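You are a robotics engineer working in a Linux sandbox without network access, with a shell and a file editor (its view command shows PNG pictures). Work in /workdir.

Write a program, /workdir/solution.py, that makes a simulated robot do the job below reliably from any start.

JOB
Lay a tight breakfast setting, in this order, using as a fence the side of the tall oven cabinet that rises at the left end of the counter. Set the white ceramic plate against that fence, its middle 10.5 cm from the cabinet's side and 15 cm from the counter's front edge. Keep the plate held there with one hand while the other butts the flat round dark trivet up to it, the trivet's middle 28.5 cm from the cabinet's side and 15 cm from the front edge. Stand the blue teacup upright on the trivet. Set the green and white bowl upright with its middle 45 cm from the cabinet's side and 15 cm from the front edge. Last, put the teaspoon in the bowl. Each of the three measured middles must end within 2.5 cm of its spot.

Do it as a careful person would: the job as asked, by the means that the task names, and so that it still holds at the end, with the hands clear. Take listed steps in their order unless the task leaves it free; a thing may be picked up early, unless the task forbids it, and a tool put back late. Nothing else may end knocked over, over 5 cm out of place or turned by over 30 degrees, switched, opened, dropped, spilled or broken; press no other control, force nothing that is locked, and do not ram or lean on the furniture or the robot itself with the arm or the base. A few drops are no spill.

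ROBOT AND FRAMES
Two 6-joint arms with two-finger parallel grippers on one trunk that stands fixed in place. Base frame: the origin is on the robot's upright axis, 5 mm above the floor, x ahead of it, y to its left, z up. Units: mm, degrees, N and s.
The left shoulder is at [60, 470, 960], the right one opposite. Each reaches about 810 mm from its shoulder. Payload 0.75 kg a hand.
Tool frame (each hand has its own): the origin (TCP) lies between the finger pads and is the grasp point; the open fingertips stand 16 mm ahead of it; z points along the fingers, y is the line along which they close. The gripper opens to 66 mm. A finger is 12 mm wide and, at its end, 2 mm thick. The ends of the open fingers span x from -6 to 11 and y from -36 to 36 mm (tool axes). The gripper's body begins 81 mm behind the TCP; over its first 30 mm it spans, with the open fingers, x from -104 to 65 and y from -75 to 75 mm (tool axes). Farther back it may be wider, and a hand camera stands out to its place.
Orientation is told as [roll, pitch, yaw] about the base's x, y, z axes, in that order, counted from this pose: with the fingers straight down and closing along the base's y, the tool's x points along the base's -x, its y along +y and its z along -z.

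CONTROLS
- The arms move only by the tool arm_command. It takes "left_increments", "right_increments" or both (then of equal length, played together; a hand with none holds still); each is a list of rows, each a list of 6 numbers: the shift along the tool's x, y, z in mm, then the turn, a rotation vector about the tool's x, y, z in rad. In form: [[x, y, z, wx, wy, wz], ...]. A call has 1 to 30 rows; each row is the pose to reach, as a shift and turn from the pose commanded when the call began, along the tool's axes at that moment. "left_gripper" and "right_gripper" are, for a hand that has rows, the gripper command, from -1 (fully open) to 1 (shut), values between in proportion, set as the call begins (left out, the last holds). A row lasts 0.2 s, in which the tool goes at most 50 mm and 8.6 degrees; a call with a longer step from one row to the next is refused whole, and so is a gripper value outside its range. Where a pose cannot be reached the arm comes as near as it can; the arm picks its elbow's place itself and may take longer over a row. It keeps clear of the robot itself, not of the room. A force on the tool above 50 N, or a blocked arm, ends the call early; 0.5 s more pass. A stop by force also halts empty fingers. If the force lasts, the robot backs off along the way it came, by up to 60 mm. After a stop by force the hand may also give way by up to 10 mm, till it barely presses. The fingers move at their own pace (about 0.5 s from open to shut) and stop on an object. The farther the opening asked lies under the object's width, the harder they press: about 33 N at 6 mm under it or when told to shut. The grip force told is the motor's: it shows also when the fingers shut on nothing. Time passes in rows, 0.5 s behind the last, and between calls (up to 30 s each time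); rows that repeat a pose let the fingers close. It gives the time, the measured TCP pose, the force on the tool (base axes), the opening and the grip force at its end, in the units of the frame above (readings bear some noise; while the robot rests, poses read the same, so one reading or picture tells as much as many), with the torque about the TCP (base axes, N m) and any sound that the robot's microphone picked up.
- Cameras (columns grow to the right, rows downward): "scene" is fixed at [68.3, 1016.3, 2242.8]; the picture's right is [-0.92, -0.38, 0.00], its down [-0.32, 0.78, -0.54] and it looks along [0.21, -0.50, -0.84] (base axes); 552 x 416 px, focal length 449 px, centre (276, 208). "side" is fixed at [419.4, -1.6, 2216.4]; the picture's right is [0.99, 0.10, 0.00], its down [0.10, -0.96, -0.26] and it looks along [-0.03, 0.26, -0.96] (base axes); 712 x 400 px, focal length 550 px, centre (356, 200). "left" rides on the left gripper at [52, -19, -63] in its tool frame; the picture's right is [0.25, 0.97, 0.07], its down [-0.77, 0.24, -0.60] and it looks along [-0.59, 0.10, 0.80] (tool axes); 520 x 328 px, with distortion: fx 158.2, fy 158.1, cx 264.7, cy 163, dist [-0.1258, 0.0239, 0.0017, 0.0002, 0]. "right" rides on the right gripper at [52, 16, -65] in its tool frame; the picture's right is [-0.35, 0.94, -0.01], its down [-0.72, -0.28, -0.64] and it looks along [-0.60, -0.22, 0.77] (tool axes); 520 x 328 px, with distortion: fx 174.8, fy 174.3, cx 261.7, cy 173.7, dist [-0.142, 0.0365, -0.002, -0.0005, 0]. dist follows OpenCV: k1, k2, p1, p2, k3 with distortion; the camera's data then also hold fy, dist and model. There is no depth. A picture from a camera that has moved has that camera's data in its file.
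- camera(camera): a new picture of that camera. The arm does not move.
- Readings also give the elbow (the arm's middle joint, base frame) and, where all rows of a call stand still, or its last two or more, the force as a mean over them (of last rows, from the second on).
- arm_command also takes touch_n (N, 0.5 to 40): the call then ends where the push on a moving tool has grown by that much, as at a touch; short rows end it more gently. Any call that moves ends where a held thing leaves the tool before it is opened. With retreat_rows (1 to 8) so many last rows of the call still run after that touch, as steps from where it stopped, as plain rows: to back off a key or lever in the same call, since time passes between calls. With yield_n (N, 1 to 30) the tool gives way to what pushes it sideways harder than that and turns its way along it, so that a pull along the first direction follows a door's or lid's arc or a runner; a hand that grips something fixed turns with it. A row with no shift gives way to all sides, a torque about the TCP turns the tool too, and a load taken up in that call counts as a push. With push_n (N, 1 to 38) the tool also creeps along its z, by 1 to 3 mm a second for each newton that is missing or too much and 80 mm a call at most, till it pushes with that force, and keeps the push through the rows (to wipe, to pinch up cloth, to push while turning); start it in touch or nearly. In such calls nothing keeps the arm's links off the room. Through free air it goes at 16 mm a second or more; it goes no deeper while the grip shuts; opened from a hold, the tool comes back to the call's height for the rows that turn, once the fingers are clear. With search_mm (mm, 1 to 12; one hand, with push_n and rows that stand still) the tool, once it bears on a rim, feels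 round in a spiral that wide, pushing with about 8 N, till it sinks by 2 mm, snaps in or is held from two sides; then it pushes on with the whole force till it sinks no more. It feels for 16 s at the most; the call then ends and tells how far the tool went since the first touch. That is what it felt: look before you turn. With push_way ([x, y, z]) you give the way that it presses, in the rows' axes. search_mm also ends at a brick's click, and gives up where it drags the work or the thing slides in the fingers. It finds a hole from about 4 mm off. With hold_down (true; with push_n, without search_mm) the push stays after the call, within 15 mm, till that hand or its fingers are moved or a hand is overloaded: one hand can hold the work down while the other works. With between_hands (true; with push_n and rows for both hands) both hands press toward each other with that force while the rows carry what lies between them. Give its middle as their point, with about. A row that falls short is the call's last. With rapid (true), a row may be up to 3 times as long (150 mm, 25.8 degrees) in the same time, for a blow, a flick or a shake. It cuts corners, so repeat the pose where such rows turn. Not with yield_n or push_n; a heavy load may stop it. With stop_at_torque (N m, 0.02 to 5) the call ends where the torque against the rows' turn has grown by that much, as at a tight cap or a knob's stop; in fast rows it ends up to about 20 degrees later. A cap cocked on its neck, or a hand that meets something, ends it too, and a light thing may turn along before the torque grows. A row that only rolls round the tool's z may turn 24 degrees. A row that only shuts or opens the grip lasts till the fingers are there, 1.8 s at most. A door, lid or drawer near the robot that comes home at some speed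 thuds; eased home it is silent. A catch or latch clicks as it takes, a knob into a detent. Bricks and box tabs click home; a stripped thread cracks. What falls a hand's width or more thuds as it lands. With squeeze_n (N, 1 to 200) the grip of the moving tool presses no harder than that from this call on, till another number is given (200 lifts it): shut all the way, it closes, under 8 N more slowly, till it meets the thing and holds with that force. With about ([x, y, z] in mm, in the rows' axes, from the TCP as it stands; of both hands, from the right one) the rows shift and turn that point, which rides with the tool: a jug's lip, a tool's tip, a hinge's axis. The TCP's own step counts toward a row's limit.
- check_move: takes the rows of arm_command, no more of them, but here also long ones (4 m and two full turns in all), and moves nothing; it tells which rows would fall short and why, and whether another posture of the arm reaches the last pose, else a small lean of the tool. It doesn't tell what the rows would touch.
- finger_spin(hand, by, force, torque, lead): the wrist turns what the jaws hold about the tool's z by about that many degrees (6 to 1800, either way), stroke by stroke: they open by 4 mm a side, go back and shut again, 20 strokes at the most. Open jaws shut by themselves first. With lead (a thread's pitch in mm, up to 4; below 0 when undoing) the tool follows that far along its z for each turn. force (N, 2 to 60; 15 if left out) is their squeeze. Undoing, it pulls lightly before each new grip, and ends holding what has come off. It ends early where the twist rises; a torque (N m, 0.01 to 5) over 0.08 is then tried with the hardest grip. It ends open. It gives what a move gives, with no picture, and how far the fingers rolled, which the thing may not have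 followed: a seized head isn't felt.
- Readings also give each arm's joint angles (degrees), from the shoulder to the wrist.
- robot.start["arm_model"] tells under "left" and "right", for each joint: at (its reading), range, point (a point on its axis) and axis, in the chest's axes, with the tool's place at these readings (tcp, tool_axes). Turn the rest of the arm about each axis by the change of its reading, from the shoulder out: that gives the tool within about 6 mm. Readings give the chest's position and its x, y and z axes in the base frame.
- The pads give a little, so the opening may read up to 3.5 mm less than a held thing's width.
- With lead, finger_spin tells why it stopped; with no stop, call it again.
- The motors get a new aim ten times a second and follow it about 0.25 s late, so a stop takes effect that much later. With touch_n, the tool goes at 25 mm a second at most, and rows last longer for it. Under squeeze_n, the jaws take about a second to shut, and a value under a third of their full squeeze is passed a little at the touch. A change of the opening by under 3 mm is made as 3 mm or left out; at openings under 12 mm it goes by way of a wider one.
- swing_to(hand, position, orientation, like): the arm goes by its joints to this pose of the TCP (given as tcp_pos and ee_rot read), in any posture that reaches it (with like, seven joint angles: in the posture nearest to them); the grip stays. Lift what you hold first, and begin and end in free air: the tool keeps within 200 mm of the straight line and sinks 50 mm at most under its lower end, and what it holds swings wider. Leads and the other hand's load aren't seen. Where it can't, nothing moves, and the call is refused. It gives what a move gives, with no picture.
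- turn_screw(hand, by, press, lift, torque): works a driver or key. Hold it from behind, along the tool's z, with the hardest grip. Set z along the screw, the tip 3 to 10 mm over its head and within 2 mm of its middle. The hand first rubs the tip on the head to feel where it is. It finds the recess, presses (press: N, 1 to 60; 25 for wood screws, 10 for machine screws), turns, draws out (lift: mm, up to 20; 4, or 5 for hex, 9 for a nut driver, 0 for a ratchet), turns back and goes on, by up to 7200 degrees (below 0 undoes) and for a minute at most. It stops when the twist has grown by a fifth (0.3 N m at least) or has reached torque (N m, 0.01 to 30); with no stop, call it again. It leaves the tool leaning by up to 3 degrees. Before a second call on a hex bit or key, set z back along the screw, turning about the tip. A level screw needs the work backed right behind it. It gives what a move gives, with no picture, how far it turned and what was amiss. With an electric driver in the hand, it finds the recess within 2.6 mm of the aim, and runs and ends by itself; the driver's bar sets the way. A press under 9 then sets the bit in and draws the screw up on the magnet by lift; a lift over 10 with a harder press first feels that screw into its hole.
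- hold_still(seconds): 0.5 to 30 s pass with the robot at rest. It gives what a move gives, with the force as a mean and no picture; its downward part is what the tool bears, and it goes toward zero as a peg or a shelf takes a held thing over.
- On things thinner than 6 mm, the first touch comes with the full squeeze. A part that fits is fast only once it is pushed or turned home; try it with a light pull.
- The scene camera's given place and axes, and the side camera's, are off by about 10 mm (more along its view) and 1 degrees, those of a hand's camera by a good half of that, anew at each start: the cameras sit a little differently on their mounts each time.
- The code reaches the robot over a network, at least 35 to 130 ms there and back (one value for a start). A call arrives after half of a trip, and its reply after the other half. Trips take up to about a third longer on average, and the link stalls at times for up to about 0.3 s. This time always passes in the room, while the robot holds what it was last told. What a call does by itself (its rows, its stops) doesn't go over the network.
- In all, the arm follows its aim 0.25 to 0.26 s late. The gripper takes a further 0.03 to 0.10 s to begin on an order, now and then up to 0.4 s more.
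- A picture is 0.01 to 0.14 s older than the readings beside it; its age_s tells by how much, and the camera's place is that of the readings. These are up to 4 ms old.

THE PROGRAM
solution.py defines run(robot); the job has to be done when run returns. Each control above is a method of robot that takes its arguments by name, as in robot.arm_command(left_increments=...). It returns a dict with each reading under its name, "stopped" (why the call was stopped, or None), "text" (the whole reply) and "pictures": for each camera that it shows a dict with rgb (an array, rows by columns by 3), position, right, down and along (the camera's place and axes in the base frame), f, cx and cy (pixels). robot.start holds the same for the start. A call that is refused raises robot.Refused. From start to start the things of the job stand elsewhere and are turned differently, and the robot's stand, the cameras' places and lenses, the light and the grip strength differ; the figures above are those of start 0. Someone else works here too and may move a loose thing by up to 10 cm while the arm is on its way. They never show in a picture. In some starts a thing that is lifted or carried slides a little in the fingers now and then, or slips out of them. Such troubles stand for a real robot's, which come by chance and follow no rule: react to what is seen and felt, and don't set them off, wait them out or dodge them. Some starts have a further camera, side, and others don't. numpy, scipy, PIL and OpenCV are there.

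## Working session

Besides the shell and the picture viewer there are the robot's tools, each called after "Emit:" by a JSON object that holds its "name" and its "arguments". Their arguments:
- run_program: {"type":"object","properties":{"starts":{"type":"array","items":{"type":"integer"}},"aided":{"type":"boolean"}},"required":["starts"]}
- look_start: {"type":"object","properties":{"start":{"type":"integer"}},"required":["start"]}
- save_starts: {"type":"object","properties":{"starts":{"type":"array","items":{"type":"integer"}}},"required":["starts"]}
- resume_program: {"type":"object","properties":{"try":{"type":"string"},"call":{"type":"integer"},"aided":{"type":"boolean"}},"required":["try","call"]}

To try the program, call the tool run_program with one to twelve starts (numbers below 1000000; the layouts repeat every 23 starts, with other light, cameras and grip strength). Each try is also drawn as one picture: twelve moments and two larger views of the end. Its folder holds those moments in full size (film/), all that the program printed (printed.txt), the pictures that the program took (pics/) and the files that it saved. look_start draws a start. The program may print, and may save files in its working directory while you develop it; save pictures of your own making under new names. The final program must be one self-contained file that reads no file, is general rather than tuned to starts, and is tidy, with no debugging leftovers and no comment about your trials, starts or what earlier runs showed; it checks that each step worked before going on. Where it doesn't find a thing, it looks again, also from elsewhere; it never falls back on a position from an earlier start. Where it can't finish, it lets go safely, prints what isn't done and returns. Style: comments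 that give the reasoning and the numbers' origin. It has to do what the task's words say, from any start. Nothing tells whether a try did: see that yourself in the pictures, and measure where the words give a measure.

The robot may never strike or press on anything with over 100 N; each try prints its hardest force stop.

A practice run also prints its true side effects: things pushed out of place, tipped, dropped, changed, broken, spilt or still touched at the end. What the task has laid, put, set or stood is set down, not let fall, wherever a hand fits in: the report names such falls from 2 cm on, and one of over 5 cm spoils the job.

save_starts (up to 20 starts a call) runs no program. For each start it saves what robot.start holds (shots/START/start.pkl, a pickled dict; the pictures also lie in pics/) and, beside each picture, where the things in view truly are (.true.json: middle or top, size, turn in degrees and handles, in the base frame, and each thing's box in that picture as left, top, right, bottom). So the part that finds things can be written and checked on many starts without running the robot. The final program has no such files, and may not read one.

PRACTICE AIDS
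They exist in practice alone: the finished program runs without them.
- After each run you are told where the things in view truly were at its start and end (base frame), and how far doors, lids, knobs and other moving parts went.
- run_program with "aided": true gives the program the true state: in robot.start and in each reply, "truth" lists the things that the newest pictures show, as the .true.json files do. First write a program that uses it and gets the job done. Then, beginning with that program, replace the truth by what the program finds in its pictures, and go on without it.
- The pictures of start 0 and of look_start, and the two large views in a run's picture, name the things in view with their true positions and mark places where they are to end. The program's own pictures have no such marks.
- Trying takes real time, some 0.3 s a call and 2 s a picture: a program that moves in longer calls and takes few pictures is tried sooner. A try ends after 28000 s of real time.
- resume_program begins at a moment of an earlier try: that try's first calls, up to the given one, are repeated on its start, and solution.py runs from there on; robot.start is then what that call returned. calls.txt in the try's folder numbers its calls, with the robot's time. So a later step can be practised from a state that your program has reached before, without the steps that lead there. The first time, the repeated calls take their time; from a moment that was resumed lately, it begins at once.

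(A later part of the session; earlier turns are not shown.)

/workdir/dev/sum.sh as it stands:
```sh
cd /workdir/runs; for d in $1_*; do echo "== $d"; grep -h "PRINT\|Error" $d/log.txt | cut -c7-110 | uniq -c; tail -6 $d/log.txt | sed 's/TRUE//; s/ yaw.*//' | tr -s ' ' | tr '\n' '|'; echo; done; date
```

```bash
cd /workdir/dev && sh sum.sh 025; grep -n "find spoon" ../runs/025_start13/log.txt | cut -c1-200; awk '/find spoon/{c++} c>=2' ../runs/025_start13/log.txt | cut -c1-220 | head -70
```

```text
== 025_start1
      1 Setback: the spoon is no longer seen where it was.
      1 The setting is laid.
57.766648067|plate [ 95. 152.] z[ 0. 20.] tilt 0|trivet [274. 147.] z[-2. 10.] tilt 0|cup [265. 146.] z[10. 72.] tilt 0|bowl [445. 147.] z[ 0. 63.] tilt 0|spoon [458. 168.] z[ 1. 85.] tilt 34|
== 025_start10
      1 The setting is laid.
52.522669613000005|plate [ 93. 153.] z[ 0. 19.] tilt 0|trivet [267. 152.] z[-2. 10.] tilt 0|cup [271. 154.] z[10. 71.] tilt 0|bowl [452. 157.] z[ 0. 63.] tilt 0|spoon [445. 180.] z[ 1. 84.] tilt 34|
== 025_start13
      1 Setback: the bowl is no longer seen where it was.
      1 Setback: the right arm was stopped in row 12 (right hand): the held thing left the tool.
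      1 Setback: the spoon is not between the fingers.
      1 The setting is laid.
63.161648609|plate [ 95. 153.] z[ 0. 20.] tilt 0|trivet [275. 147.] z[-1. 11.] tilt 0|cup [277. 148.] z[10. 72.] tilt 0|bowl [448. 151.] z[ 0. 72.] tilt 0|spoon [424. 142.] z[ 2. 96.] tilt 33|
== 025_start19
      1 noside
      1 Setback: the plate is no longer seen where it was.
      1 The setting is laid.
69.461663924|plate [ 97. 157.] z[ 0. 20.] tilt 0|trivet [273. 155.] z[-2. 10.] tilt 0|cup [275. 156.] z[10. 72.] tilt 0|bowl [450. 148.] z[ 0. 70.] tilt 0|spoon [468. 129.] z[ 1. 94.] tilt 34|
== 025_start20
      1 noside
      1 The setting is laid.
48.393573516|plate [ 97. 142.] z[ 0. 20.] tilt 0|trivet [282. 148.] z[-2. 10.] tilt 0|cup [268. 163.] z[10. 72.] tilt 0|bowl [453. 159.] z[ 0. 65.] tilt 0|spoon [469. 179.] z[ 1. 88.] tilt 34|
== 025_start6
      1 noside
      1 Setback: the bowl is no longer seen where it was.
      1 The setting is laid.
59.163295802|plate [ 95. 152.] z[-1. 19.] tilt 0|trivet [266. 150.] z[-2. 10.] tilt 0|cup [271. 147.] z[10. 72.] tilt 0|bowl [452. 157.] z[-1. 64.] tilt 0|spoon [443. 182.] z[ 1. 86.] tilt 34|
== 025_start8
      1 The setting is laid.
69.28418784600001|plate [ 95. 151.] z[ 0. 20.] tilt 0|trivet [275. 151.] z[-1. 11.] tilt 0|cup [283. 159.] z[10. 72.] tilt 0|bowl [457. 153.] z[ 0. 71.] tilt 0|spoon [452. 184.] z[ 0. 99.] tilt 37|
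== 025_start9
      1 noside
      2 Setback: the trivet is nowhere to be seen.
      1 Setback: the trivet has not come along with the fingers.
      1 The setting is laid.
70.24675155999999|plate [ 95. 153.] z[ 0. 20.] tilt 0|trivet [273. 151.] z[-2. 10.] tilt 0|cup [267. 159.] z[10. 72.] tilt 0|bowl [459. 154.] z[ 0. 71.] tilt 0|spoon [461. 126.] z[ 1. 96.] tilt 34|
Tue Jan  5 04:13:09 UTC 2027
32:  find spoon OK 0.56 r75.0 [607. 212.   0.] 104 TRUE [607. 208.] z[ 0. 15.] tilt 0 yaw -79.0
189:  find spoon OK 0.63 r70.0 [608. 212.   0.] 104 TRUE [607. 208.] z[ 0. 15.] tilt 0 yaw -79.0
194:  find spoon OK 0.79 r70.0 [605. 213.   0.] 100 TRUE [607. 208.] z[ 0. 15.] tilt 0 yaw -79.0
210:  find spoon OK 1.00 r0.0 [449. 154.   0.]  TRUE [424. 142.] z[ 2. 96.] tilt 33 yaw -64.0
219:  find spoon OK 1.00 r0.0 [449. 154.   0.]  TRUE [424. 142.] z[ 2. 96.] tilt 33 yaw -64.0
  find spoon OK 0.63 r70.0 [608. 212.   0.] 104 TRUE [607. 208.] z[ 0. 15.] tilt 0 yaw -79.0
  plan 42 right (array([610., 210.,  16.]), array([ 10., -11.,   0., -75.])) (array([434., 154.,  59.]), array([ 32., -15.,   0., -93.]))
   #232 grip r (30,) {} 30.0 [622. 187. 100.]
   #233 mv r [617. 199.  60.] miss [ 0.1  1.9  0.8  0.6 -0.   0.4] J [26 40  0 48  3 77 99] o 30.0 sag [0.1 0.3 0.1]
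  locate right 348 [ 1.6  6.1  2.   2.3 -0.1 -1.3]
  find spoon OK 0.79 r70.0 [605. 213.   0.] 100 TRUE [607. 208.] z[ 0. 15.] tilt 0 yaw -79.0
   #238 mv r [611. 206.  37.] miss [-0.1  2.   0.3  0.7 -0.1  0.5] J [ 26  45   0  42   3  79 100] o 30.0 sag [0.1 0.3 0.2]
   #239 mv r [608. 211.  18.] miss [-1.8  1.6  3.4  0.6  0.2  0.4] J [ 27  46   0  42   3  78 100] o 29.8 sag [ 0.1  0.4 -0. ]
   #240 grip r (14,) {} 14.1 [605. 210.  19.]
   #241 mv r [608. 211.  12.] miss [-0.1  2.7  6.9  0.4 -0.3  0.3] J [ 27  47   0  43   2  77 100] o 14.2 sag [ 0.1  0.4 -0. ]
   #242 grip r (0,) {'squeeze': 32} 1.9 [605. 212.  17.]
   #243 mv r [612. 201. 131.] miss [0.4 1.1 0.4 0.3 0.2 0.2] J [26 34  0 46  3 76 99] o 1.9 sag [ 0.1  0.4 -0. ]
   #244 mv r [437. 150. 131.] miss [-1.5  0.1  0.8 -0.3 -0.1  0.3] J [ 40  36   0  47  16  63 127] o 0.0 sag [0.2 0.2 0.4]
  locate right 194 [ 1.5  4.6  6.3  2.7  0.8 -1.1]
  find bowl OK 0.98 r77.0 [448. 153.   0.]  TRUE [448. 151.] z[ 0. 72.] tilt 0 yaw 90.0 HELD TRUE [438. 143.] z[ 80. 186.] tilt 76 yaw -100.0
PRINT Setback: the spoon is not between the fingers.
   #249 grip r (30,) {} 30.0 [438. 148. 136.]
   #250 mv r [455. 137. 177.] miss [-0.4  0.8  2.1  0.1 -0.1  0.2] J [ 39  32   0  47  16  67 127] o 30.0 sag [ 0.1  0.4 -0. ]
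   #251 mv r [493. 113. 233.] miss [-1.2  1.1 -4.3 -0.5  0.3  0. ] J [ 36  24   0  50  17  72 126] o 30.0 sag [0.1 0.3 0.4]
   #252 grip r (66.0,) {} 66.0 [493. 112. 229.]
  locate right 201 [ 1.5  3.6  6.3  2.7  0.8 -0.8]
  find spoon OK 1.00 r0.0 [449. 154.   0.]  TRUE [424. 142.] z[ 2. 96.] tilt 33 yaw -64.0
  plan 6 left (array([253., 128., 165.]), array([ -6.,  -8.,   0., -36.])) (array([253., 128., 165.]), array([ -6.,  -8.,   0., -36.]))
   #258 mv r [ 628. -218.  235.] miss [-1.   1.3 -1.4  0.3 -0.7 -0.2] J [ 65 -19   0  93  -2 107   8] o 66.0 sag [-0.1  0.2  0.1]
   #259 mv l [253. 128. 165.] miss [ 0.   3.2  3.7  0.  -0.5 -0.2] J [33 25  0 51  4 91  2] o 66.0 sag [ 0.1 -0.5 -0.1]
  locate left 187 [-0.3 -1.3 -1.5  2.5 -3.3 -1.4]
  find plate OK 0.95 r99.0 [ 96. 152.   0.]  TRUE [ 95. 153.] z[ 0. 20.] tilt 0 yaw -84.0
  find trivet OK 0.54 r75.0 [278. 145.   0.]  TRUE [275. 147.] z[-1. 11.] tilt 0 yaw -87.0
  find cup OK 0.88 r42.0 [277. 150.   9.] 100 TRUE [277. 148.] z[10. 72.] tilt 0 yaw 11.0
  find bowl OK 1.06 r77.0 [449. 153.   0.]  TRUE [448. 151.] z[ 0. 72.] tilt 0 yaw 90.0
  find spoon OK 1.00 r0.0 [449. 154.   0.]  TRUE [424. 142.] z[ 2. 96.] tilt 33 yaw -64.0
   #264 mv l [ 131. -168.  235.] miss [-0.2  0.9  1.9 -0.2 -0.9 -0. ] J [ 59 -20   0  92   4 106   7] o 66.0 sag [-0.  -0.1 -0.3]
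PRINT The setting is laid.
cpu
63.161648609
plate TRUE [ 95. 153.] z[ 0. 20.] tilt 0 yaw -84.0
trivet TRUE [275. 147.] z[-1. 11.] tilt 0 yaw -87.0
cup TRUE [277. 148.] z[10. 72.] tilt 0 yaw 11.0
bowl TRUE [448. 151.] z[ 0. 72.] tilt 0 yaw 90.0
spoon TRUE [424. 142.] z[ 2. 96.] tilt 33 yaw -64.0
```

View /workdir/runs/025_start13/film.png

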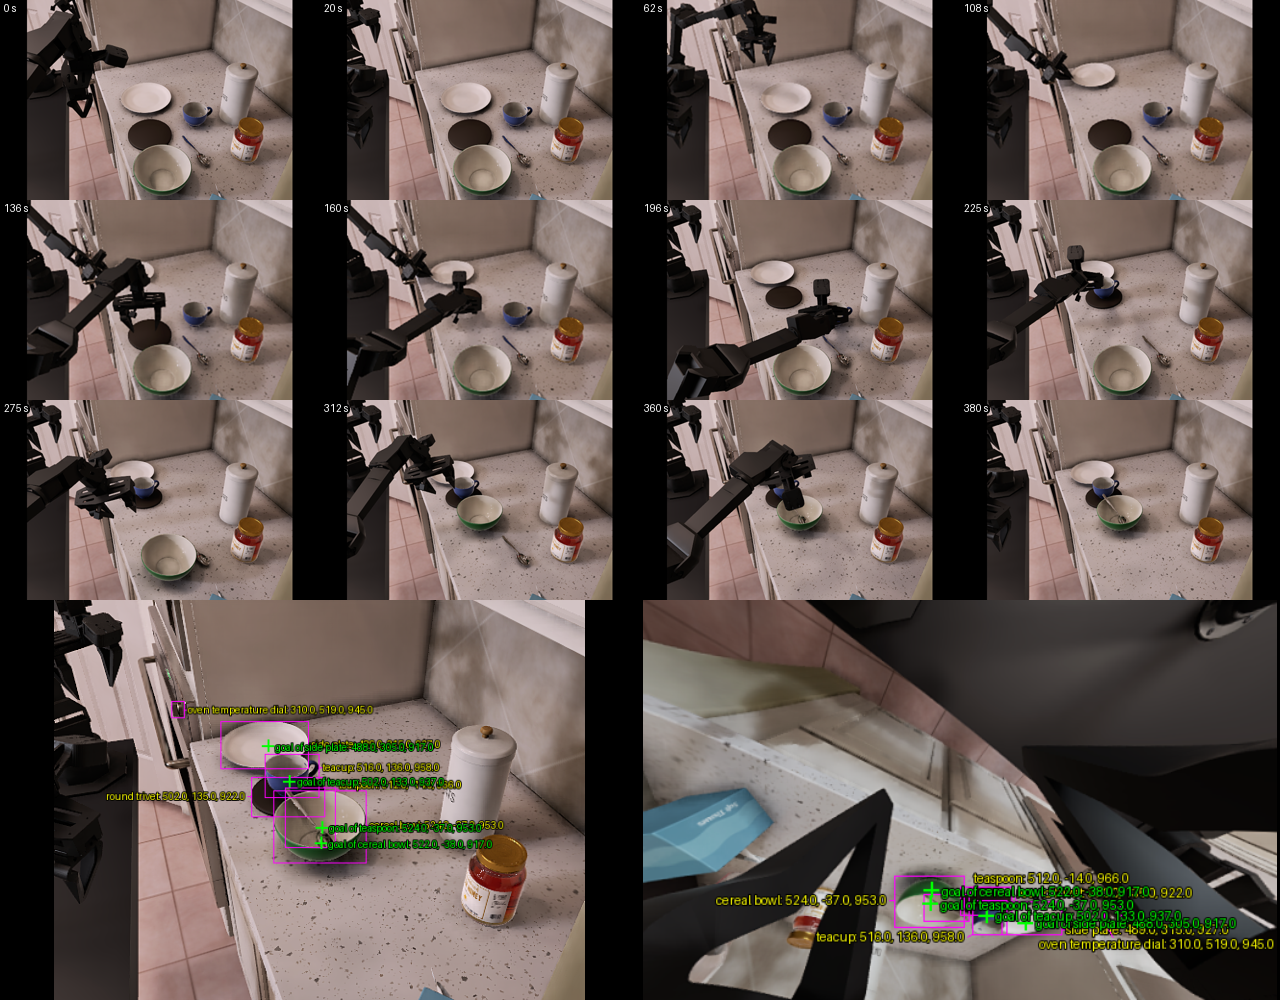

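```bash
cd /workdir/runs && for d in 02[1-5]_*; do awk -v d=$d '/grip . \(14,\)/{s=1;o=""} s&&/grip . \(0,\)/{match($0,/} [0-9.]+/);o=substr($0,RSTART+2,RLENGTH-2);s=2;next} s==2&&/ mv /{match($0,/ o [0-9.]+/);o=o" "substr($0,RSTART+3,RLENGTH-3)} s==2&&/HELD/{match($0,/HELD.*/);o=o" ["substr($0,RSTART+21)"]"} s==2&&/grip/{print d,o;s=0}' $d/log.txt; done | cut -c1-150; grep -n "find trivet\|PRINT\|plan" 025_start9/log.txt | cut -c1-170 | head -60
```

```text
023_start11 0.0
023_start15 3.8 1.6 1.6 [ z[ 91. 169.] tilt 66 yaw 132.0] 1.6 1.6 1.6
023_start18 5.3 5.3 5.2 5.2 5.2 [ z[ 89. 181.] tilt 42 yaw -82.0] 5.2 5.2 5.5 5.5 5.5
023_start18 5.5 5.5 5.5 5.5 5.5 5.5
023_start18 2.0 2.0 2.0 [ z[ 79. 169.] tilt 89 yaw -152.0] 2.0 2.0 2.0
023_start3 5.2 5.2 5.2 5.2 5.2 [ z[ 81. 162.] tilt 28 yaw -127.0] 5.2 5.2 5.2 5.2
023_start3 4.7 4.7 4.7 4.7 4.7 4.7 [ z[ 83. 162.] tilt 27 yaw -127.0] 4.7 4.7 4.7
023_start4 5.1 5.1 5.1 5.1 5.1 5.1 5.1 5.1 5.1
023_start4 4.5 4.2 4.2 [ z[ 61. 154.] tilt 46 yaw -145.0] 4.2 4.2 1.6
023_start7 4.9 4.9 4.9 4.9 4.9 4.9 4.9 4.9
023_start7 5.2 5.2 5.2 [ z[ 77. 166.] tilt 59 yaw -51.0] 5.2 5.2 5.2 5.2
024_start11 5.1 5.1 5.1 [ z[ 83. 160.] tilt 26 yaw 130.0] 5.1 5.1 5.1 5.1
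024_start13 1.9 1.9 2.1 [ z[ 84. 173.] tilt 77 yaw -102.0] 2.1 2.1 2.1 2.1
024_start14 4.6 4.4 4.4 4.4 4.4 4.4 4.4 4.2 4.2
024_start14 5.0 4.8 4.8 4.8 4.8 [ z[ 71. 157.] tilt 33 yaw 144.0] 4.8 4.8 4.8 4.8
024_start17 4.4 4.4 4.4 [ z[ 76. 165.] tilt 32 yaw -13.0] 4.4 4.4 4.4
024_start21 5.1 5.1 5.1 5.1 [ z[ 83. 172.] tilt 33 yaw 153.0] 5.1 5.1 5.1
024_start22 4.9 4.8 4.8 4.8 [ z[ 79. 159.] tilt 26 yaw -110.0] 4.8 4.6 2.3
024_start7 5.2 5.2 5.2 5.2 5.2 5.2 5.2 5.2
024_start7 4.9 4.9 4.9 4.9 [ z[ 84. 172.] tilt 46 yaw -56.0] 4.9 4.9 4.9 4.9
024_start9 2.0 2.0 2.0 2.0 2.0 [ z[ 61. 169.] tilt 66 yaw 11.0] 2.0 2.0 2.0
025_start1 4.3 4.3 4.3 [ z[ 74. 164.] tilt 49 yaw 141.0] 4.3 4.3 4.3
025_start10 4.3 4.3 4.3 4.3 [ z[ 77. 145.] tilt 26 yaw -157.0] 4.3 4.3 4.3
025_start13 1.9 1.9 0.0 [ z[ 80. 186.] tilt 76 yaw -100.0]
025_start19 6.1 6.1 6.1 6.1 6.1 [ z[ 59. 154.] tilt 38 yaw 50.0] 6.1 6.1 6.1
025_start20 4.9 4.9 4.6 [ z[ 72. 157.] tilt 33 yaw 139.0] 4.6 4.6 4.6
025_start6 4.4 4.4 4.4 [ z[ 75. 154.] tilt 30 yaw -147.0] 4.4 4.4 1.7
025_start8 5.3 5.3 5.3 5.3 5.3 5.3 5.3
025_start8 4.3 4.3 4.3 [ z[ 83. 178.] tilt 61 yaw 161.0] 4.3 4.3 4.3 4.3
025_start9 2.0 2.0 2.0 2.0 2.0 2.0 [ z[ 56. 162.] tilt 66 yaw -5.0] 2.0 2.0 2.0 2.0
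1:PRINT noside
27:  find trivet OK 0.83 r75.0 [485.  96.   0.]  TRUE [488. 100.] z[-2. 10.] tilt 0 yaw -84.0
33:  plan 16 left (array([323.,  50.,  22.]), array([ 16., -42.,   0., -69.])) (array([126.,  51.,  22.]), array([ 16., -42.,   0., -69.]))
38:  plan 6 left (array([324.,  50.,  22.]), array([ 16., -42.,   0., -69.])) (array([126.,  51.,  22.]), array([ 16., -42.,   0., -69.]))
53:  plan 18 right (array([553.,  53.,  16.]), array([ 0., -0.,  0., 64.])) (array([347., 131.,  16.]), array([45., -6.,  0., 82.]))
57:  plan 23 right (array([561.,  77.,  17.]), array([-10.,   1.,   0.,  82.])) (array([347., 131.,  16.]), array([45., -6.,  0., 82.]))
62:  find trivet OK 0.74 r75.0 [486.  96.   0.]  TRUE [488. 100.] z[-2. 10.] tilt 0 yaw -84.0
63:  plan 16 right (array([562.,  77.,  17.]), array([-10.,   1.,   0.,  82.])) (array([347., 131.,  16.]), array([45., -6.,  0., 82.]))
67:  find trivet OK 0.74 r72.0 [487.  98.   0.]  TRUE [488. 100.] z[-2. 10.] tilt 0 yaw -84.0
76:  find trivet NO 0.42 r72.0 [368. 133.   0.]  TRUE [369. 134.] z[-2. 10.] tilt 0 yaw -87.0
77:  plan inf
78:  plan inf
79:  plan inf
80:  plan inf
81:  plan inf
82:  plan inf
83:  plan inf
84:  plan inf
85:  plan inf
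86:PRINT Setback: the trivet is nowhere to be seen.
92:  find trivet OK 0.92 r75.0 [371. 131.   0.]  TRUE [369. 134.] z[-2. 10.] tilt 0 yaw -87.0
93:  plan 22 right (array([457., 115.,  17.]), array([20., -2.,  0., 86.])) (array([344., 124.,  16.]), array([39., -9.,  0., 77.]))
98:  plan 22 right (array([457., 115.,  17.]), array([20., -2.,  0., 86.])) (array([349., 135.,  15.]), array([50., -4.,  0., 86.]))
103:  find trivet OK 0.89 r75.0 [372. 134.   0.]  TRUE [369. 134.] z[-2. 10.] tilt 0 yaw -87.0
104:  plan 18 right (array([457., 120.,  17.]), array([20., -1.,  0., 87.])) (array([350., 138.,  15.]), array([50., -2.,  0., 87.]))
109:  find trivet OK 0.87 r75.0 [371. 132.   0.]  TRUE [369. 134.] z[-2. 10.] tilt 0 yaw -87.0
115:  find trivet NO 0.37 r75.0 [357. 138.   0.]  TRUE [357. 140.] z[-2. 10.] tilt 0 yaw -88.0
116:  plan inf
117:  plan inf
118:  plan inf
119:  plan inf
120:  plan inf
121:  plan inf
122:  plan inf
123:  plan inf
124:  plan inf
125:PRINT Setback: the trivet is nowhere to be seen.
131:  find trivet OK 1.03 r75.0 [360. 137.   0.]  TRUE [357. 140.] z[-2. 10.] tilt 0 yaw -88.0
132:  plan 23 right (array([447., 123.,  17.]), array([25., -1.,  0., 88.])) (array([350., 138.,  15.]), array([50., -2.,  0., 88.]))
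135:  plan 24 right (array([447., 123.,  17.]), array([25., -1.,  0., 88.])) (array([346., 126.,  16.]), array([44., -9.,  0., 79.]))
140:  find trivet OK 0.96 r75.0 [359. 137.   0.]  TRUE [357. 140.] z[-2. 10.] tilt 0 yaw -88.0
141:  plan 20 right (array([446., 125.,  17.]), array([25., -1.,  0., 88.])) (array([346., 127.,  16.]), array([44., -9.,  0., 79.]))
145:  find trivet OK 0.89 r72.0 [357. 134.   0.]  TRUE [357. 140.] z[-2. 10.] tilt 0 yaw -88.0
151:  find trivet OK 0.45 r72.0 [339. 142.   0.]  TRUE [339. 145.] z[-2. 10.] tilt 0 yaw -91.0
152:PRINT Setback: the trivet has not come along with the fingers.
158:  find trivet OK 0.75 r72.0 [343. 139.   0.]  TRUE [339. 145.] z[-2. 10.] tilt 0 yaw -91.0
159:  plan 24 right (array([428., 126.,  17.]), array([30., -1.,  0., 87.])) (array([343., 127.,  16.]), array([44., -9.,  0., 78.]))
160:  plan 24 right (array([428., 126.,  17.]), array([30., -1.,  0., 87.])) (array([343., 127.,  16.]), array([44., -9.,  0., 78.]))
163:  find trivet OK 1.00 r72.0 [339. 142.   0.]  TRUE [339. 145.] z[-2. 10.] tilt 0 yaw -91.0
164:  plan 23 right (array([421., 119.,  17.]), array([25., -4.,  0., 81.])) (array([344., 130.,  16.]), array([44., -7.,  0., 81.]))
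169:  find trivet OK 0.83 r72.0 [339. 142.   0.]  TRUE [339. 145.] z[-2. 10.] tilt 0 yaw -91.0
175:  find trivet OK 0.75 r72.0 [294. 140.   0.]  TRUE [293. 142.] z[-2. 10.] tilt 0 yaw -86.0
184:  find trivet OK 1.03 r72.0 [289. 141.   0.]  TRUE [290. 145.] z[-2. 10.] tilt 0 yaw -86.0
186:  plan 19 right (array([365., 101.,  17.]), array([ 28., -11.,   0.,  69.])) (array([337., 116.,  16.]), array([ 37., -14.,   0.,  69.]))
187:  plan 19 right (array([365., 101.,  17.]), array([ 28., -11.,   0.,  69.])) (array([337., 116.,  16.]), array([ 37., -14.,   0.,  69.]))
190:  find trivet OK 0.85 r72.0 [290. 143.   0.]  TRUE [290. 145.] z[-2. 10.] tilt 0 yaw -86.0
191:  plan 20 right (array([365., 101.,  17.]), array([ 28., -12.,   0.,  67.])) (array([342., 124.,  16.]), array([ 44., -11.,   0.,  76.]))
195:  find trivet OK 0.75 r75.0 [293. 142.   0.]  TRUE [290. 145.] z[-2. 10.] tilt 0 yaw -86.0
200:  find trivet OK 0.76 r75.0 [288. 143.   0.]  TRUE [286. 145.] z[-2. 10.] tilt 0 yaw -85.0
209:  find trivet OK 0.97 r75.0 [282. 148.   0.]  TRUE [277. 151.] z[-2. 10.] tilt 0 yaw -86.0awk: fatal: cannot open file `021_start15/log.txt' for reading: No such file or directory
awk: fatal: cannot open file `022_start15/log.txt' for reading: No such file or directory
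```

```bash
cd /workdir/runs && sed -n '63,76p;104,115p;141,151p;164,176p' 025_start9/log.txt | cut -c1-200
```

```text
  plan 16 right (array([562.,  77.,  17.]), array([-10.,   1.,   0.,  82.])) (array([347., 131.,  16.]), array([45., -6.,  0., 82.]))
   #80 grip r (66.0,) {} 66.0 [548.  82. 117.]
   #81 mv r [555.  78.  61.] miss [-1.9 -0.6 -0.3  0.1  0.3 -0.2] J [ 40  38   0  49  -2 101 -44] o 66.0 sag [0.1 0.2 0.3]
  locate right 228 [ 0.2  0.2  2.9 -3.5 -2.7 -0.3]
  find trivet OK 0.74 r72.0 [487.  98.   0.]  TRUE [488. 100.] z[-2. 10.] tilt 0 yaw -84.0
   #85 mv r [563.  79.  15.] miss [-0.3  0.3  2.1  0.3  0.4  0.1] J [ 39  37   0  58  -2  91 -44] o 65.9 sag [ 0.1  0.4 -0.1]
   #86 mv r [563.  79.  19.] miss [ 0.3  2.1  0.4  0.5 -0.   0.1] J [ 39  37   0  58  -2  91 -44] o 66.0 sag [ 0.1  0.4 -0.1]
   #87 mv r [524.  88.  19.] miss [ 2.  -3.5  1.3 -0.2  0.  -0. ] J [ 40  42   0  49   1  92 -42] o 66.0 sag [ 0.1  0.4 -0.1]
   #88 mv r [485.  98.  18.] miss [ 1.6 -0.7  1.  -0.  -0.  -0.2] J [ 41  44   0  45   7  88 -41] o 66.0 sag [ 0.1  0.4 -0.1]
   #89 mv r [445. 107.  18.] miss [-0.2 -2.5  2.9 -0.5  0.6 -0.1] J [ 41  44   0  46  14  78 -42] o 66.0 sag [ 0.1  0.4 -0.1]
   #90 mv r [406. 117.  18.] miss [-0.2 -0.1  9.9  0.3 -0.4  0.2] J [ 41  43   0  51  25  63 -47] o 66.0 sag [ 0.1  0.4 -0.1]
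   #91 mv r [367. 126.  18.] miss [-0.7  0.8  8.6  0.7  0.2 -0.2] J [ 41  43   0  57  42  48 -59] o 66.0 sag [ 0.1  0.4 -0.1]
  locate right 0 [-6.8  1.3 -7.3 -3.5 -1.5  1.1]
  find trivet NO 0.42 r72.0 [368. 133.   0.]  TRUE [369. 134.] z[-2. 10.] tilt 0 yaw -87.0
  plan 18 right (array([457., 120.,  17.]), array([20., -1.,  0., 87.])) (array([350., 138.,  15.]), array([50., -2.,  0., 87.]))
   #114 grip r (66.0,) {} 66.0 [486. 112. 104.]
   #115 mv r [473. 118.  59.] miss [-1.9  0.2 -3.8 -0.6  0.8 -0.3] J [ 37  41   0  46  19  81 -51] o 66.0 sag [ 0.1  0.3 -0. ]
   #116 mv r [473. 118.  59.] miss [-1.7 -0.5  1.4  0.1  0.3 -0. ] J [ 37  40   0  47  20  80 -52] o 66.0 sag [0.  0.  0.2]
  locate right 176 [-2.8 -0.4 -3.8 -3.5 -2.1 -0.4]
  find trivet OK 0.87 r75.0 [371. 132.   0.]  TRUE [369. 134.] z[-2. 10.] tilt 0 yaw -87.0
   #120 mv r [457. 118.  15.] miss [-1.1 -0.2  2.2 -0.1  0.3 -0.1] J [ 38  43   0  50  20  74 -52] o 65.9 sag [0.  0.2 0.1]
   #121 mv r [457. 118.  19.] miss [ 0.6  0.2  1.1  0.2  0.  -0.1] J [ 38  43   0  49  20  74 -52] o 66.0 sag [0.  0.2 0.1]
   #122 mv r [413. 126.  18.] miss [ 3.  -4.3 10.5  0.3 -0.4 -0.1] J [ 38  46   0  46  28  68 -54] o 65.9 sag [0.  0.2 0.1]
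   #123 mv r [370. 134.  17.] miss [-1.4  2.5 11.9  0.8 -0.3  0.4] J [ 39  47   0  53  51  52 -70] o 66.0 sag [0.  0.2 0.1]
  locate right 0 [-6.8  0.7 -5.9 -3.1 -2.   0.3]
  find trivet NO 0.37 r75.0 [357. 138.   0.]  TRUE [357. 140.] z[-2. 10.] tilt 0 yaw -88.0
  plan 20 right (array([446., 125.,  17.]), array([25., -1.,  0., 88.])) (array([346., 127.,  16.]), array([44., -9.,  0., 79.]))
   #144 grip r (66.0,) {} 66.0 [485. 122. 102.]
   #145 mv r [465. 122.  58.] miss [-1.8 -0.5 -0.8 -0.3  0.9 -0.1] J [ 36  40   0  49  24  76 -55] o 66.0 sag [0.1 0.  0.6]
  locate right 123 [-3.2 -0.5 -4.9 -3.6 -1.8 -0.3]
  find trivet OK 0.89 r72.0 [357. 134.   0.]  TRUE [357. 140.] z[-2. 10.] tilt 0 yaw -88.0
   #149 mv r [444. 121.  15.] miss [-3.1 -3.3  2.6 -0.3  0.8  0.1] J [ 38  43   0  52  24  71 -55] o 65.9 sag [ 0.1 -0.2  0.9]
   #150 mv r [444. 121.  20.] miss [-1.9 -1.1  0.3 -0.1  0.7 -0.1] J [ 38  43   0  51  24  71 -55] o 66.0 sag [ 0.1 -0.2  0.9]
   #151 mv r [405. 121.  19.] miss [ 2.7 -8.8  3.  -0.5  0.1 -0.2] J [ 39  43   0  52  28  63 -53] o 66.0 sag [ 0.1 -0.2  0.9]
   #152 mv r [365. 121.  18.] miss [-3.5 -2.4  6.  -0.3  0.3  0.2] J [ 42  41   0  60  40  45 -56] o 66.0 sag [ 0.1 -0.2  0.9]
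  locate right 26 [-8.4  2.3 -6.5 -3.3 -1.7  0.9]
  find trivet OK 0.45 r72.0 [339. 142.   0.]  TRUE [339. 145.] z[-2. 10.] tilt 0 yaw -91.0
  plan 23 right (array([421., 119.,  17.]), array([25., -4.,  0., 81.])) (array([344., 130.,  16.]), array([44., -7.,  0., 81.]))
   #167 grip r (66.0,) {} 66.0 [474. 122.  96.]
   #168 mv r [439. 114.  58.] miss [-3.1  0.4  2.5  0.3  0.4  0.1] J [ 40  39   0  50  21  72 -44] o 66.0 sag [0.2 0.1 0.1]
   #169 mv r [439. 114.  58.] miss [0.  1.5 1.5 0.3 0.2 0.2] J [ 40  40   0  49  21  72 -44] o 66.0 sag [ 0.1  0.4 -0.2]
  locate right 137 [-3.2 -0.3 -4.1 -3.4 -1.9 -0.1]
  find trivet OK 0.83 r72.0 [339. 142.   0.]  TRUE [339. 145.] z[-2. 10.] tilt 0 yaw -91.0
   #173 mv r [421. 119.  15.] miss [-0.2 -1.2  2.8  0.   0.5  0. ] J [ 41  44   0  48  21  68 -44] o 65.9 sag [0.1 0.2 0.2]
   #174 mv r [421. 119.  20.] miss [-1.   1.3  1.1  0.1  0.2  0.2] J [ 41  44   0  48  21  68 -44] o 66.0 sag [0.1 0.2 0.2]
   #175 mv r [392. 122.  19.] miss [ 0.6 -3.1 -0.5 -0.6  0.2 -0.2] J [ 42  45   0  49  26  61 -46] o 66.0 sag [0.1 0.2 0.2]
   #176 mv r [363. 124.  18.] miss [ 1.5 -2.1  7.4  0.  -0.2 -0.1] J [ 42  44   0  57  41  48 -58] o 66.0 sag [0.1 0.2 0.2]
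  locate right 54 [-8.6  2.5 -7.  -3.2 -1.8  0.9]
  find trivet OK 0.75 r72.0 [294. 140.   0.]  TRUE [293. 142.] z[-2. 10.] tilt 0 yaw -86.0
   #180 mv r [339. 130.  23.] miss [-0.8  1.2  3.8  0.6  0.1  0. ] J [ 43  50   0  45  38  51 -52] o 66.0 sag [0.1 0.2 0.2]
```

```bash
cd /workdir/dev && cat t49.py; cat t52.py; grep -c "Setback: the trivet" ../runs/02[345]_*/log.txt
```

```text
import re,glob,numpy as np
for f in sorted(glob.glob('/workdir/runs/018*/log.txt')+glob.glob('/workdir/runs/02[3-9]*/log.txt')+glob.glob('/workdir/runs/03*/log.txt')):
    L=open(f).read().split('\n');seq=[];plan=''
    for l in L:
        if l.startswith('  plan'): plan=l
        m=re.match(r'\s+#\d+ mv (.) \[(.*?)\] miss \[(.*?)\]',l)
        if m:
            g=np.array(m[2].split(),float);e=np.array(m[3].split(),float)
            if g[2]<27 and ' o 6' in l: seq.append((m[1],g,e))
        if 'find trivet' in l:
            if len(seq)>2:
                a=[np.array(x.replace(',',' ').split(),float) for x in re.findall(r'array\(\[(.*?)\]\)',plan)]
                t=np.array(re.search(r'\[(.*?)\]',l)[1].split(),float)
                print(f[14:25],seq[0][0],'lean %.0f>%.0f'%(np.hypot(*a[1][:2]),np.hypot(*a[3][:2])),'goal z',[int(s[1][2]) for s in seq],'zmiss',[round(s[2][2]) for s in seq],'lead %.0f'%np.hypot(*(t-seq[-1][1])[:2]))
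            seq=[]
import re,glob,numpy as np
for f in sorted(glob.glob('/workdir/runs/01[568]*/log.txt')+glob.glob('/workdir/runs/02[3-9]*/log.txt')+glob.glob('/workdir/runs/03*/log.txt')):
    L=open(f).read().split('\n');os=[]
    for l in L:
        if l.startswith('  plan'): plan=l
        if 'find cup OK' in l: fc=l
        if 'grip' in l and '(0,)' in l: os=[re.search(r'} ([\d.]+)',l)[1]];gz=l.split('[')[-1]
        m=re.search(r' o ([\d.]+)',l)
        if m: os.append(m[1])
        if 'find trivet' in l and 'HELD' in l:
            a=[np.array(x.replace(',',' ').split(),float) for x in re.findall(r'array\(\[(.*?)\]\)',plan)]
            c=np.array(re.search(r'\[(.*?)\]',fc)[1].split(),float)
            print(f[14:25],plan.split()[2][0],'lean %.0f'%np.hypot(*a[1][:2]),'grip',(np.array(gz[:-1].split(),float)-c),'o',os[0],os[1],os[-1],l.split('HELD')[1].split(']')[-1][:9])
../runs/023_start11/log.txt:1
../runs/023_start15/log.txt:0
../runs/023_start18/log.txt:0
../runs/023_start3/log.txt:0
../runs/023_start4/log.txt:0
../runs/023_start7/log.txt:1
../runs/024_start11/log.txt:0
../runs/024_start13/log.txt:0
../runs/024_start14/log.txt:0
../runs/024_start17/log.txt:0
../runs/024_start19/log.txt:2
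../runs/024_start20/log.txt:0
../runs/024_start21/log.txt:0
../runs/024_start22/log.txt:0
../runs/024_start7/log.txt:1
../runs/024_start9/log.txt:1
../runs/025_start1/log.txt:0
../runs/025_start10/log.txt:0
../runs/025_start13/log.txt:0
../runs/025_start19/log.txt:0
../runs/025_start20/log.txt:0
../runs/025_start6/log.txt:0
../runs/025_start8/log.txt:0
../runs/025_start9/log.txt:3
```

```bash
cd /workdir/dev && python3 t49.py | grep "^02[45]" | cut -c1-170; python3 t52.py | grep "^02[345]" | cut -c1-120
```

```text
024_start11 r lean 15>40 goal z [15, 19, 19, 19, 19, 19, 19] zmiss [2, 1, 2, 1, 0, 0, 3] lead 71
024_start13 r lean 15>45 goal z [15, 19, 19, 19, 18, 18] zmiss [2, 1, 1, 1, 0, 2] lead 75
024_start14 l lean 0>0 goal z [14, 20, 20, 20, 20, 20, 20] zmiss [4, -2, 0, 0, 0, 0, 1] lead 73
024_start17 l lean 0>0 goal z [14, 19, 19, 19, 19, 19, 19] zmiss [3, 0, 2, 2, 2, 2, 0] lead 68
024_start19 l lean 20>25 goal z [22, 22, 22, 22, 23] zmiss [3, 3, 2, 2, 1] lead 409
024_start19 r lean 25>25 goal z [15, 24, 24, 24, 24, 24, 24] zmiss [20, 11, 10, 9, 8, 7, 7] lead 67
024_start19 r lean 0>25 goal z [14, 23, 23, 24, 24] zmiss [18, 9, 8, 7, 6] lead 70
024_start19 r lean 20>30 goal z [15, 24, 24] zmiss [10, 1, 7] lead 79
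024_start19 r lean 40>45 goal z [14, 23, 23] zmiss [7, -1, 4] lead 86
024_start19 l lean 16>5 goal z [15, 24, 23] zmiss [6, 0, 1] lead 75
024_start19 l lean 26>25 goal z [15, 22, 22] zmiss [5, -2, 6] lead 52
024_start20 r lean 0>40 goal z [14, 19, 19, 19, 19, 19, 19] zmiss [3, 2, 0, 0, -1, -1, 2] lead 76
024_start21 r lean 0>35 goal z [14, 18, 18, 18, 19, 19, 19] zmiss [2, 1, 2, 2, 3, 9, 12] lead 71
024_start21 r lean 30>35 goal z [15, 20, 20] zmiss [3, 2, 4] lead 75
024_start21 r lean 30>45 goal z [15, 20, 19] zmiss [3, -2, 2] lead 85
024_start22 r lean 10>25 goal z [15, 21, 21, 21, 21, 21, 21] zmiss [4, -2, 0, 0, 0, -1, 0] lead 78
024_start7/ r lean 0>50 goal z [14, 19, 19, 18, 18, 18, 18] zmiss [3, -1, 1, 1, 6, 10, 9] lead 44
024_start7/ r lean 35>50 goal z [15, 20, 19, 18] zmiss [3, -1, 1, 4] lead 72
024_start7/ r lean 45>51 goal z [14, 19, 18] zmiss [3, -1, 0] lead 78
024_start9/ r lean 10>45 goal z [15, 18, 18, 18, 17, 17, 17] zmiss [1, 2, 7, 8, 10, 7, 1] lead 54
024_start9/ r lean 10>45 goal z [15, 18, 18, 18, 17, 17] zmiss [2, 0, 2, 3, 3, 9] lead 65
024_start9/ r lean 40>50 goal z [14, 19, 18] zmiss [3, 1, 2] lead 75
024_start9/ r lean 45>40 goal z [14, 18, 19] zmiss [3, 1, 4] lead 66
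024_start9/ r lean 40>40 goal z [14, 19, 19] zmiss [3, 2, 1] lead 71
025_start1/ r lean 0>45 goal z [14, 19, 19, 19, 19, 19, 19] zmiss [3, 0, -1, 0, 0, 0, 2] lead 79
025_start10 r lean 10>25 goal z [15, 20, 20, 20, 20, 20, 20] zmiss [3, -2, 0, 0, 0, -1, -1] lead 73
025_start13 r lean 15>45 goal z [15, 20, 19, 19, 19, 18, 18] zmiss [3, 0, 1, 0, 0, -1, 2] lead 76
025_start19 r lean 5>35 goal z [14, 19, 19, 19, 19, 19, 19, 19] zmiss [3, -2, -1, -1, 0, 0, 1, 2] lead 82
025_start20 r lean 0>40 goal z [14, 18, 18, 18, 18, 18] zmiss [2, 0, 0, 0, 0, 5] lead 71
025_start6/ r lean 0>50 goal z [14, 19, 19, 19, 18, 18, 18] zmiss [3, -2, 0, 1, 2, 2, 4] lead 75
025_start8/ r lean 5>50 goal z [14, 18, 18, 17, 17, 17, 16] zmiss [2, -2, 1, 1, 0, 3, 7] lead 73
025_start9/ r lean 10>45 goal z [15, 19, 19, 18, 18, 18, 18] zmiss [2, 0, 1, 1, 3, 10, 9] lead 7
025_start9/ r lean 20>50 goal z [15, 19, 18, 17] zmiss [2, 1, 10, 12] lead 14
025_start9/ r lean 25>45 goal z [15, 20, 19, 18] zmiss [3, 0, 3, 6] lead 33
025_start9/ r lean 25>45 goal z [15, 20, 19, 18] zmiss [3, 1, 0, 7] lead 71
025_start9/ r lean 30>45 goal z [15, 20, 18] zmiss [3, 2, 6] lead 71
025_start9/ r lean 40>40 goal z [14, 19, 19] zmiss [3, -2, 2] lead 74
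023_start11 l lean 50 grip [-36.   6.  59.] o 4.5 4.5 4.5  tilt 2 y
023_start15 r lean 55 grip [-28. -23.  60.] o 6.8 6.8 6.5  tilt 4 y
023_start18 r lean 60 grip [-16. -35.  60.] o 7.4 7.1 5.7  tilt 17 
023_start3/ r lean 40 grip [-21. -33.  60.] o 4.7 4.7 4.4  tilt 8 y
023_start4/ r lean 46 grip [-21. -32.  57.] o 5.1 5.1 4.8  tilt 11 
023_start7/ l lean 35 grip [-34.  16.  56.] o 3.5 3.5 3.5  tilt 5 y
024_start11 l lean 60 grip [-34.   0.  58.] o 8.0 7.7 7.7  tilt 2 y
024_start13 r lean 60 grip [-22. -30.  61.] o 4.3 3.9 3.1  tilt 27 
024_start14 l lean 16 grip [ 17. -35.  56.] o 2.4 2.4 2.4  tilt 1 y
024_start17 l lean 21 grip [-13. -37.  54.] o 3.9 2.6 2.6  tilt 5 y
024_start19 r lean 45 grip [-29. -24.  60.] o 7.0 7.0 6.7  tilt 12 
024_start21 r lean 60 grip [-21. -29.  60.] o 6.9 6.7 5.3  tilt 16 
024_start22 r lean 46 grip [-23. -31.  57.] o 4.9 4.9 4.9  tilt 10 
024_start7/ l lean 46 grip [-32.  14.  57.] o 3.5 3.5 3.5  tilt 4 y
024_start9/ r lean 60 grip [-22. -30.  63.] o 3.8 3.6 3.6  tilt 17 
025_start1/ r lean 62 grip [33. 10. 55.] o 4.6 4.3 4.3  tilt 33 
025_start10 r lean 55 grip [-29. -24.  55.] o 6.8 6.8 6.8  tilt 1 y
025_start13 r lean 60 grip [-21. -30.  57.] o 6.8 6.8 6.6  tilt 21 
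025_start19 r lean 51 grip [-34. -14.  56.] o 6.1 6.1 6.1  tilt 12 
025_start20 r lean 60 grip [21. 27. 57.] o 7.2 7.2 6.5  tilt 17 
025_start6/ l lean 55 grip [-34.  14.  55.] o 8.5 8.5 8.2  tilt 1 y
025_start8/ l lean 40 grip [-34.  20.  55.] o 5.3 5.0 5.0  tilt 3 y
025_start9/ r lean 60 grip [-21. -30.  60.] o 6.5 5.5 5.5  tilt 22 
```

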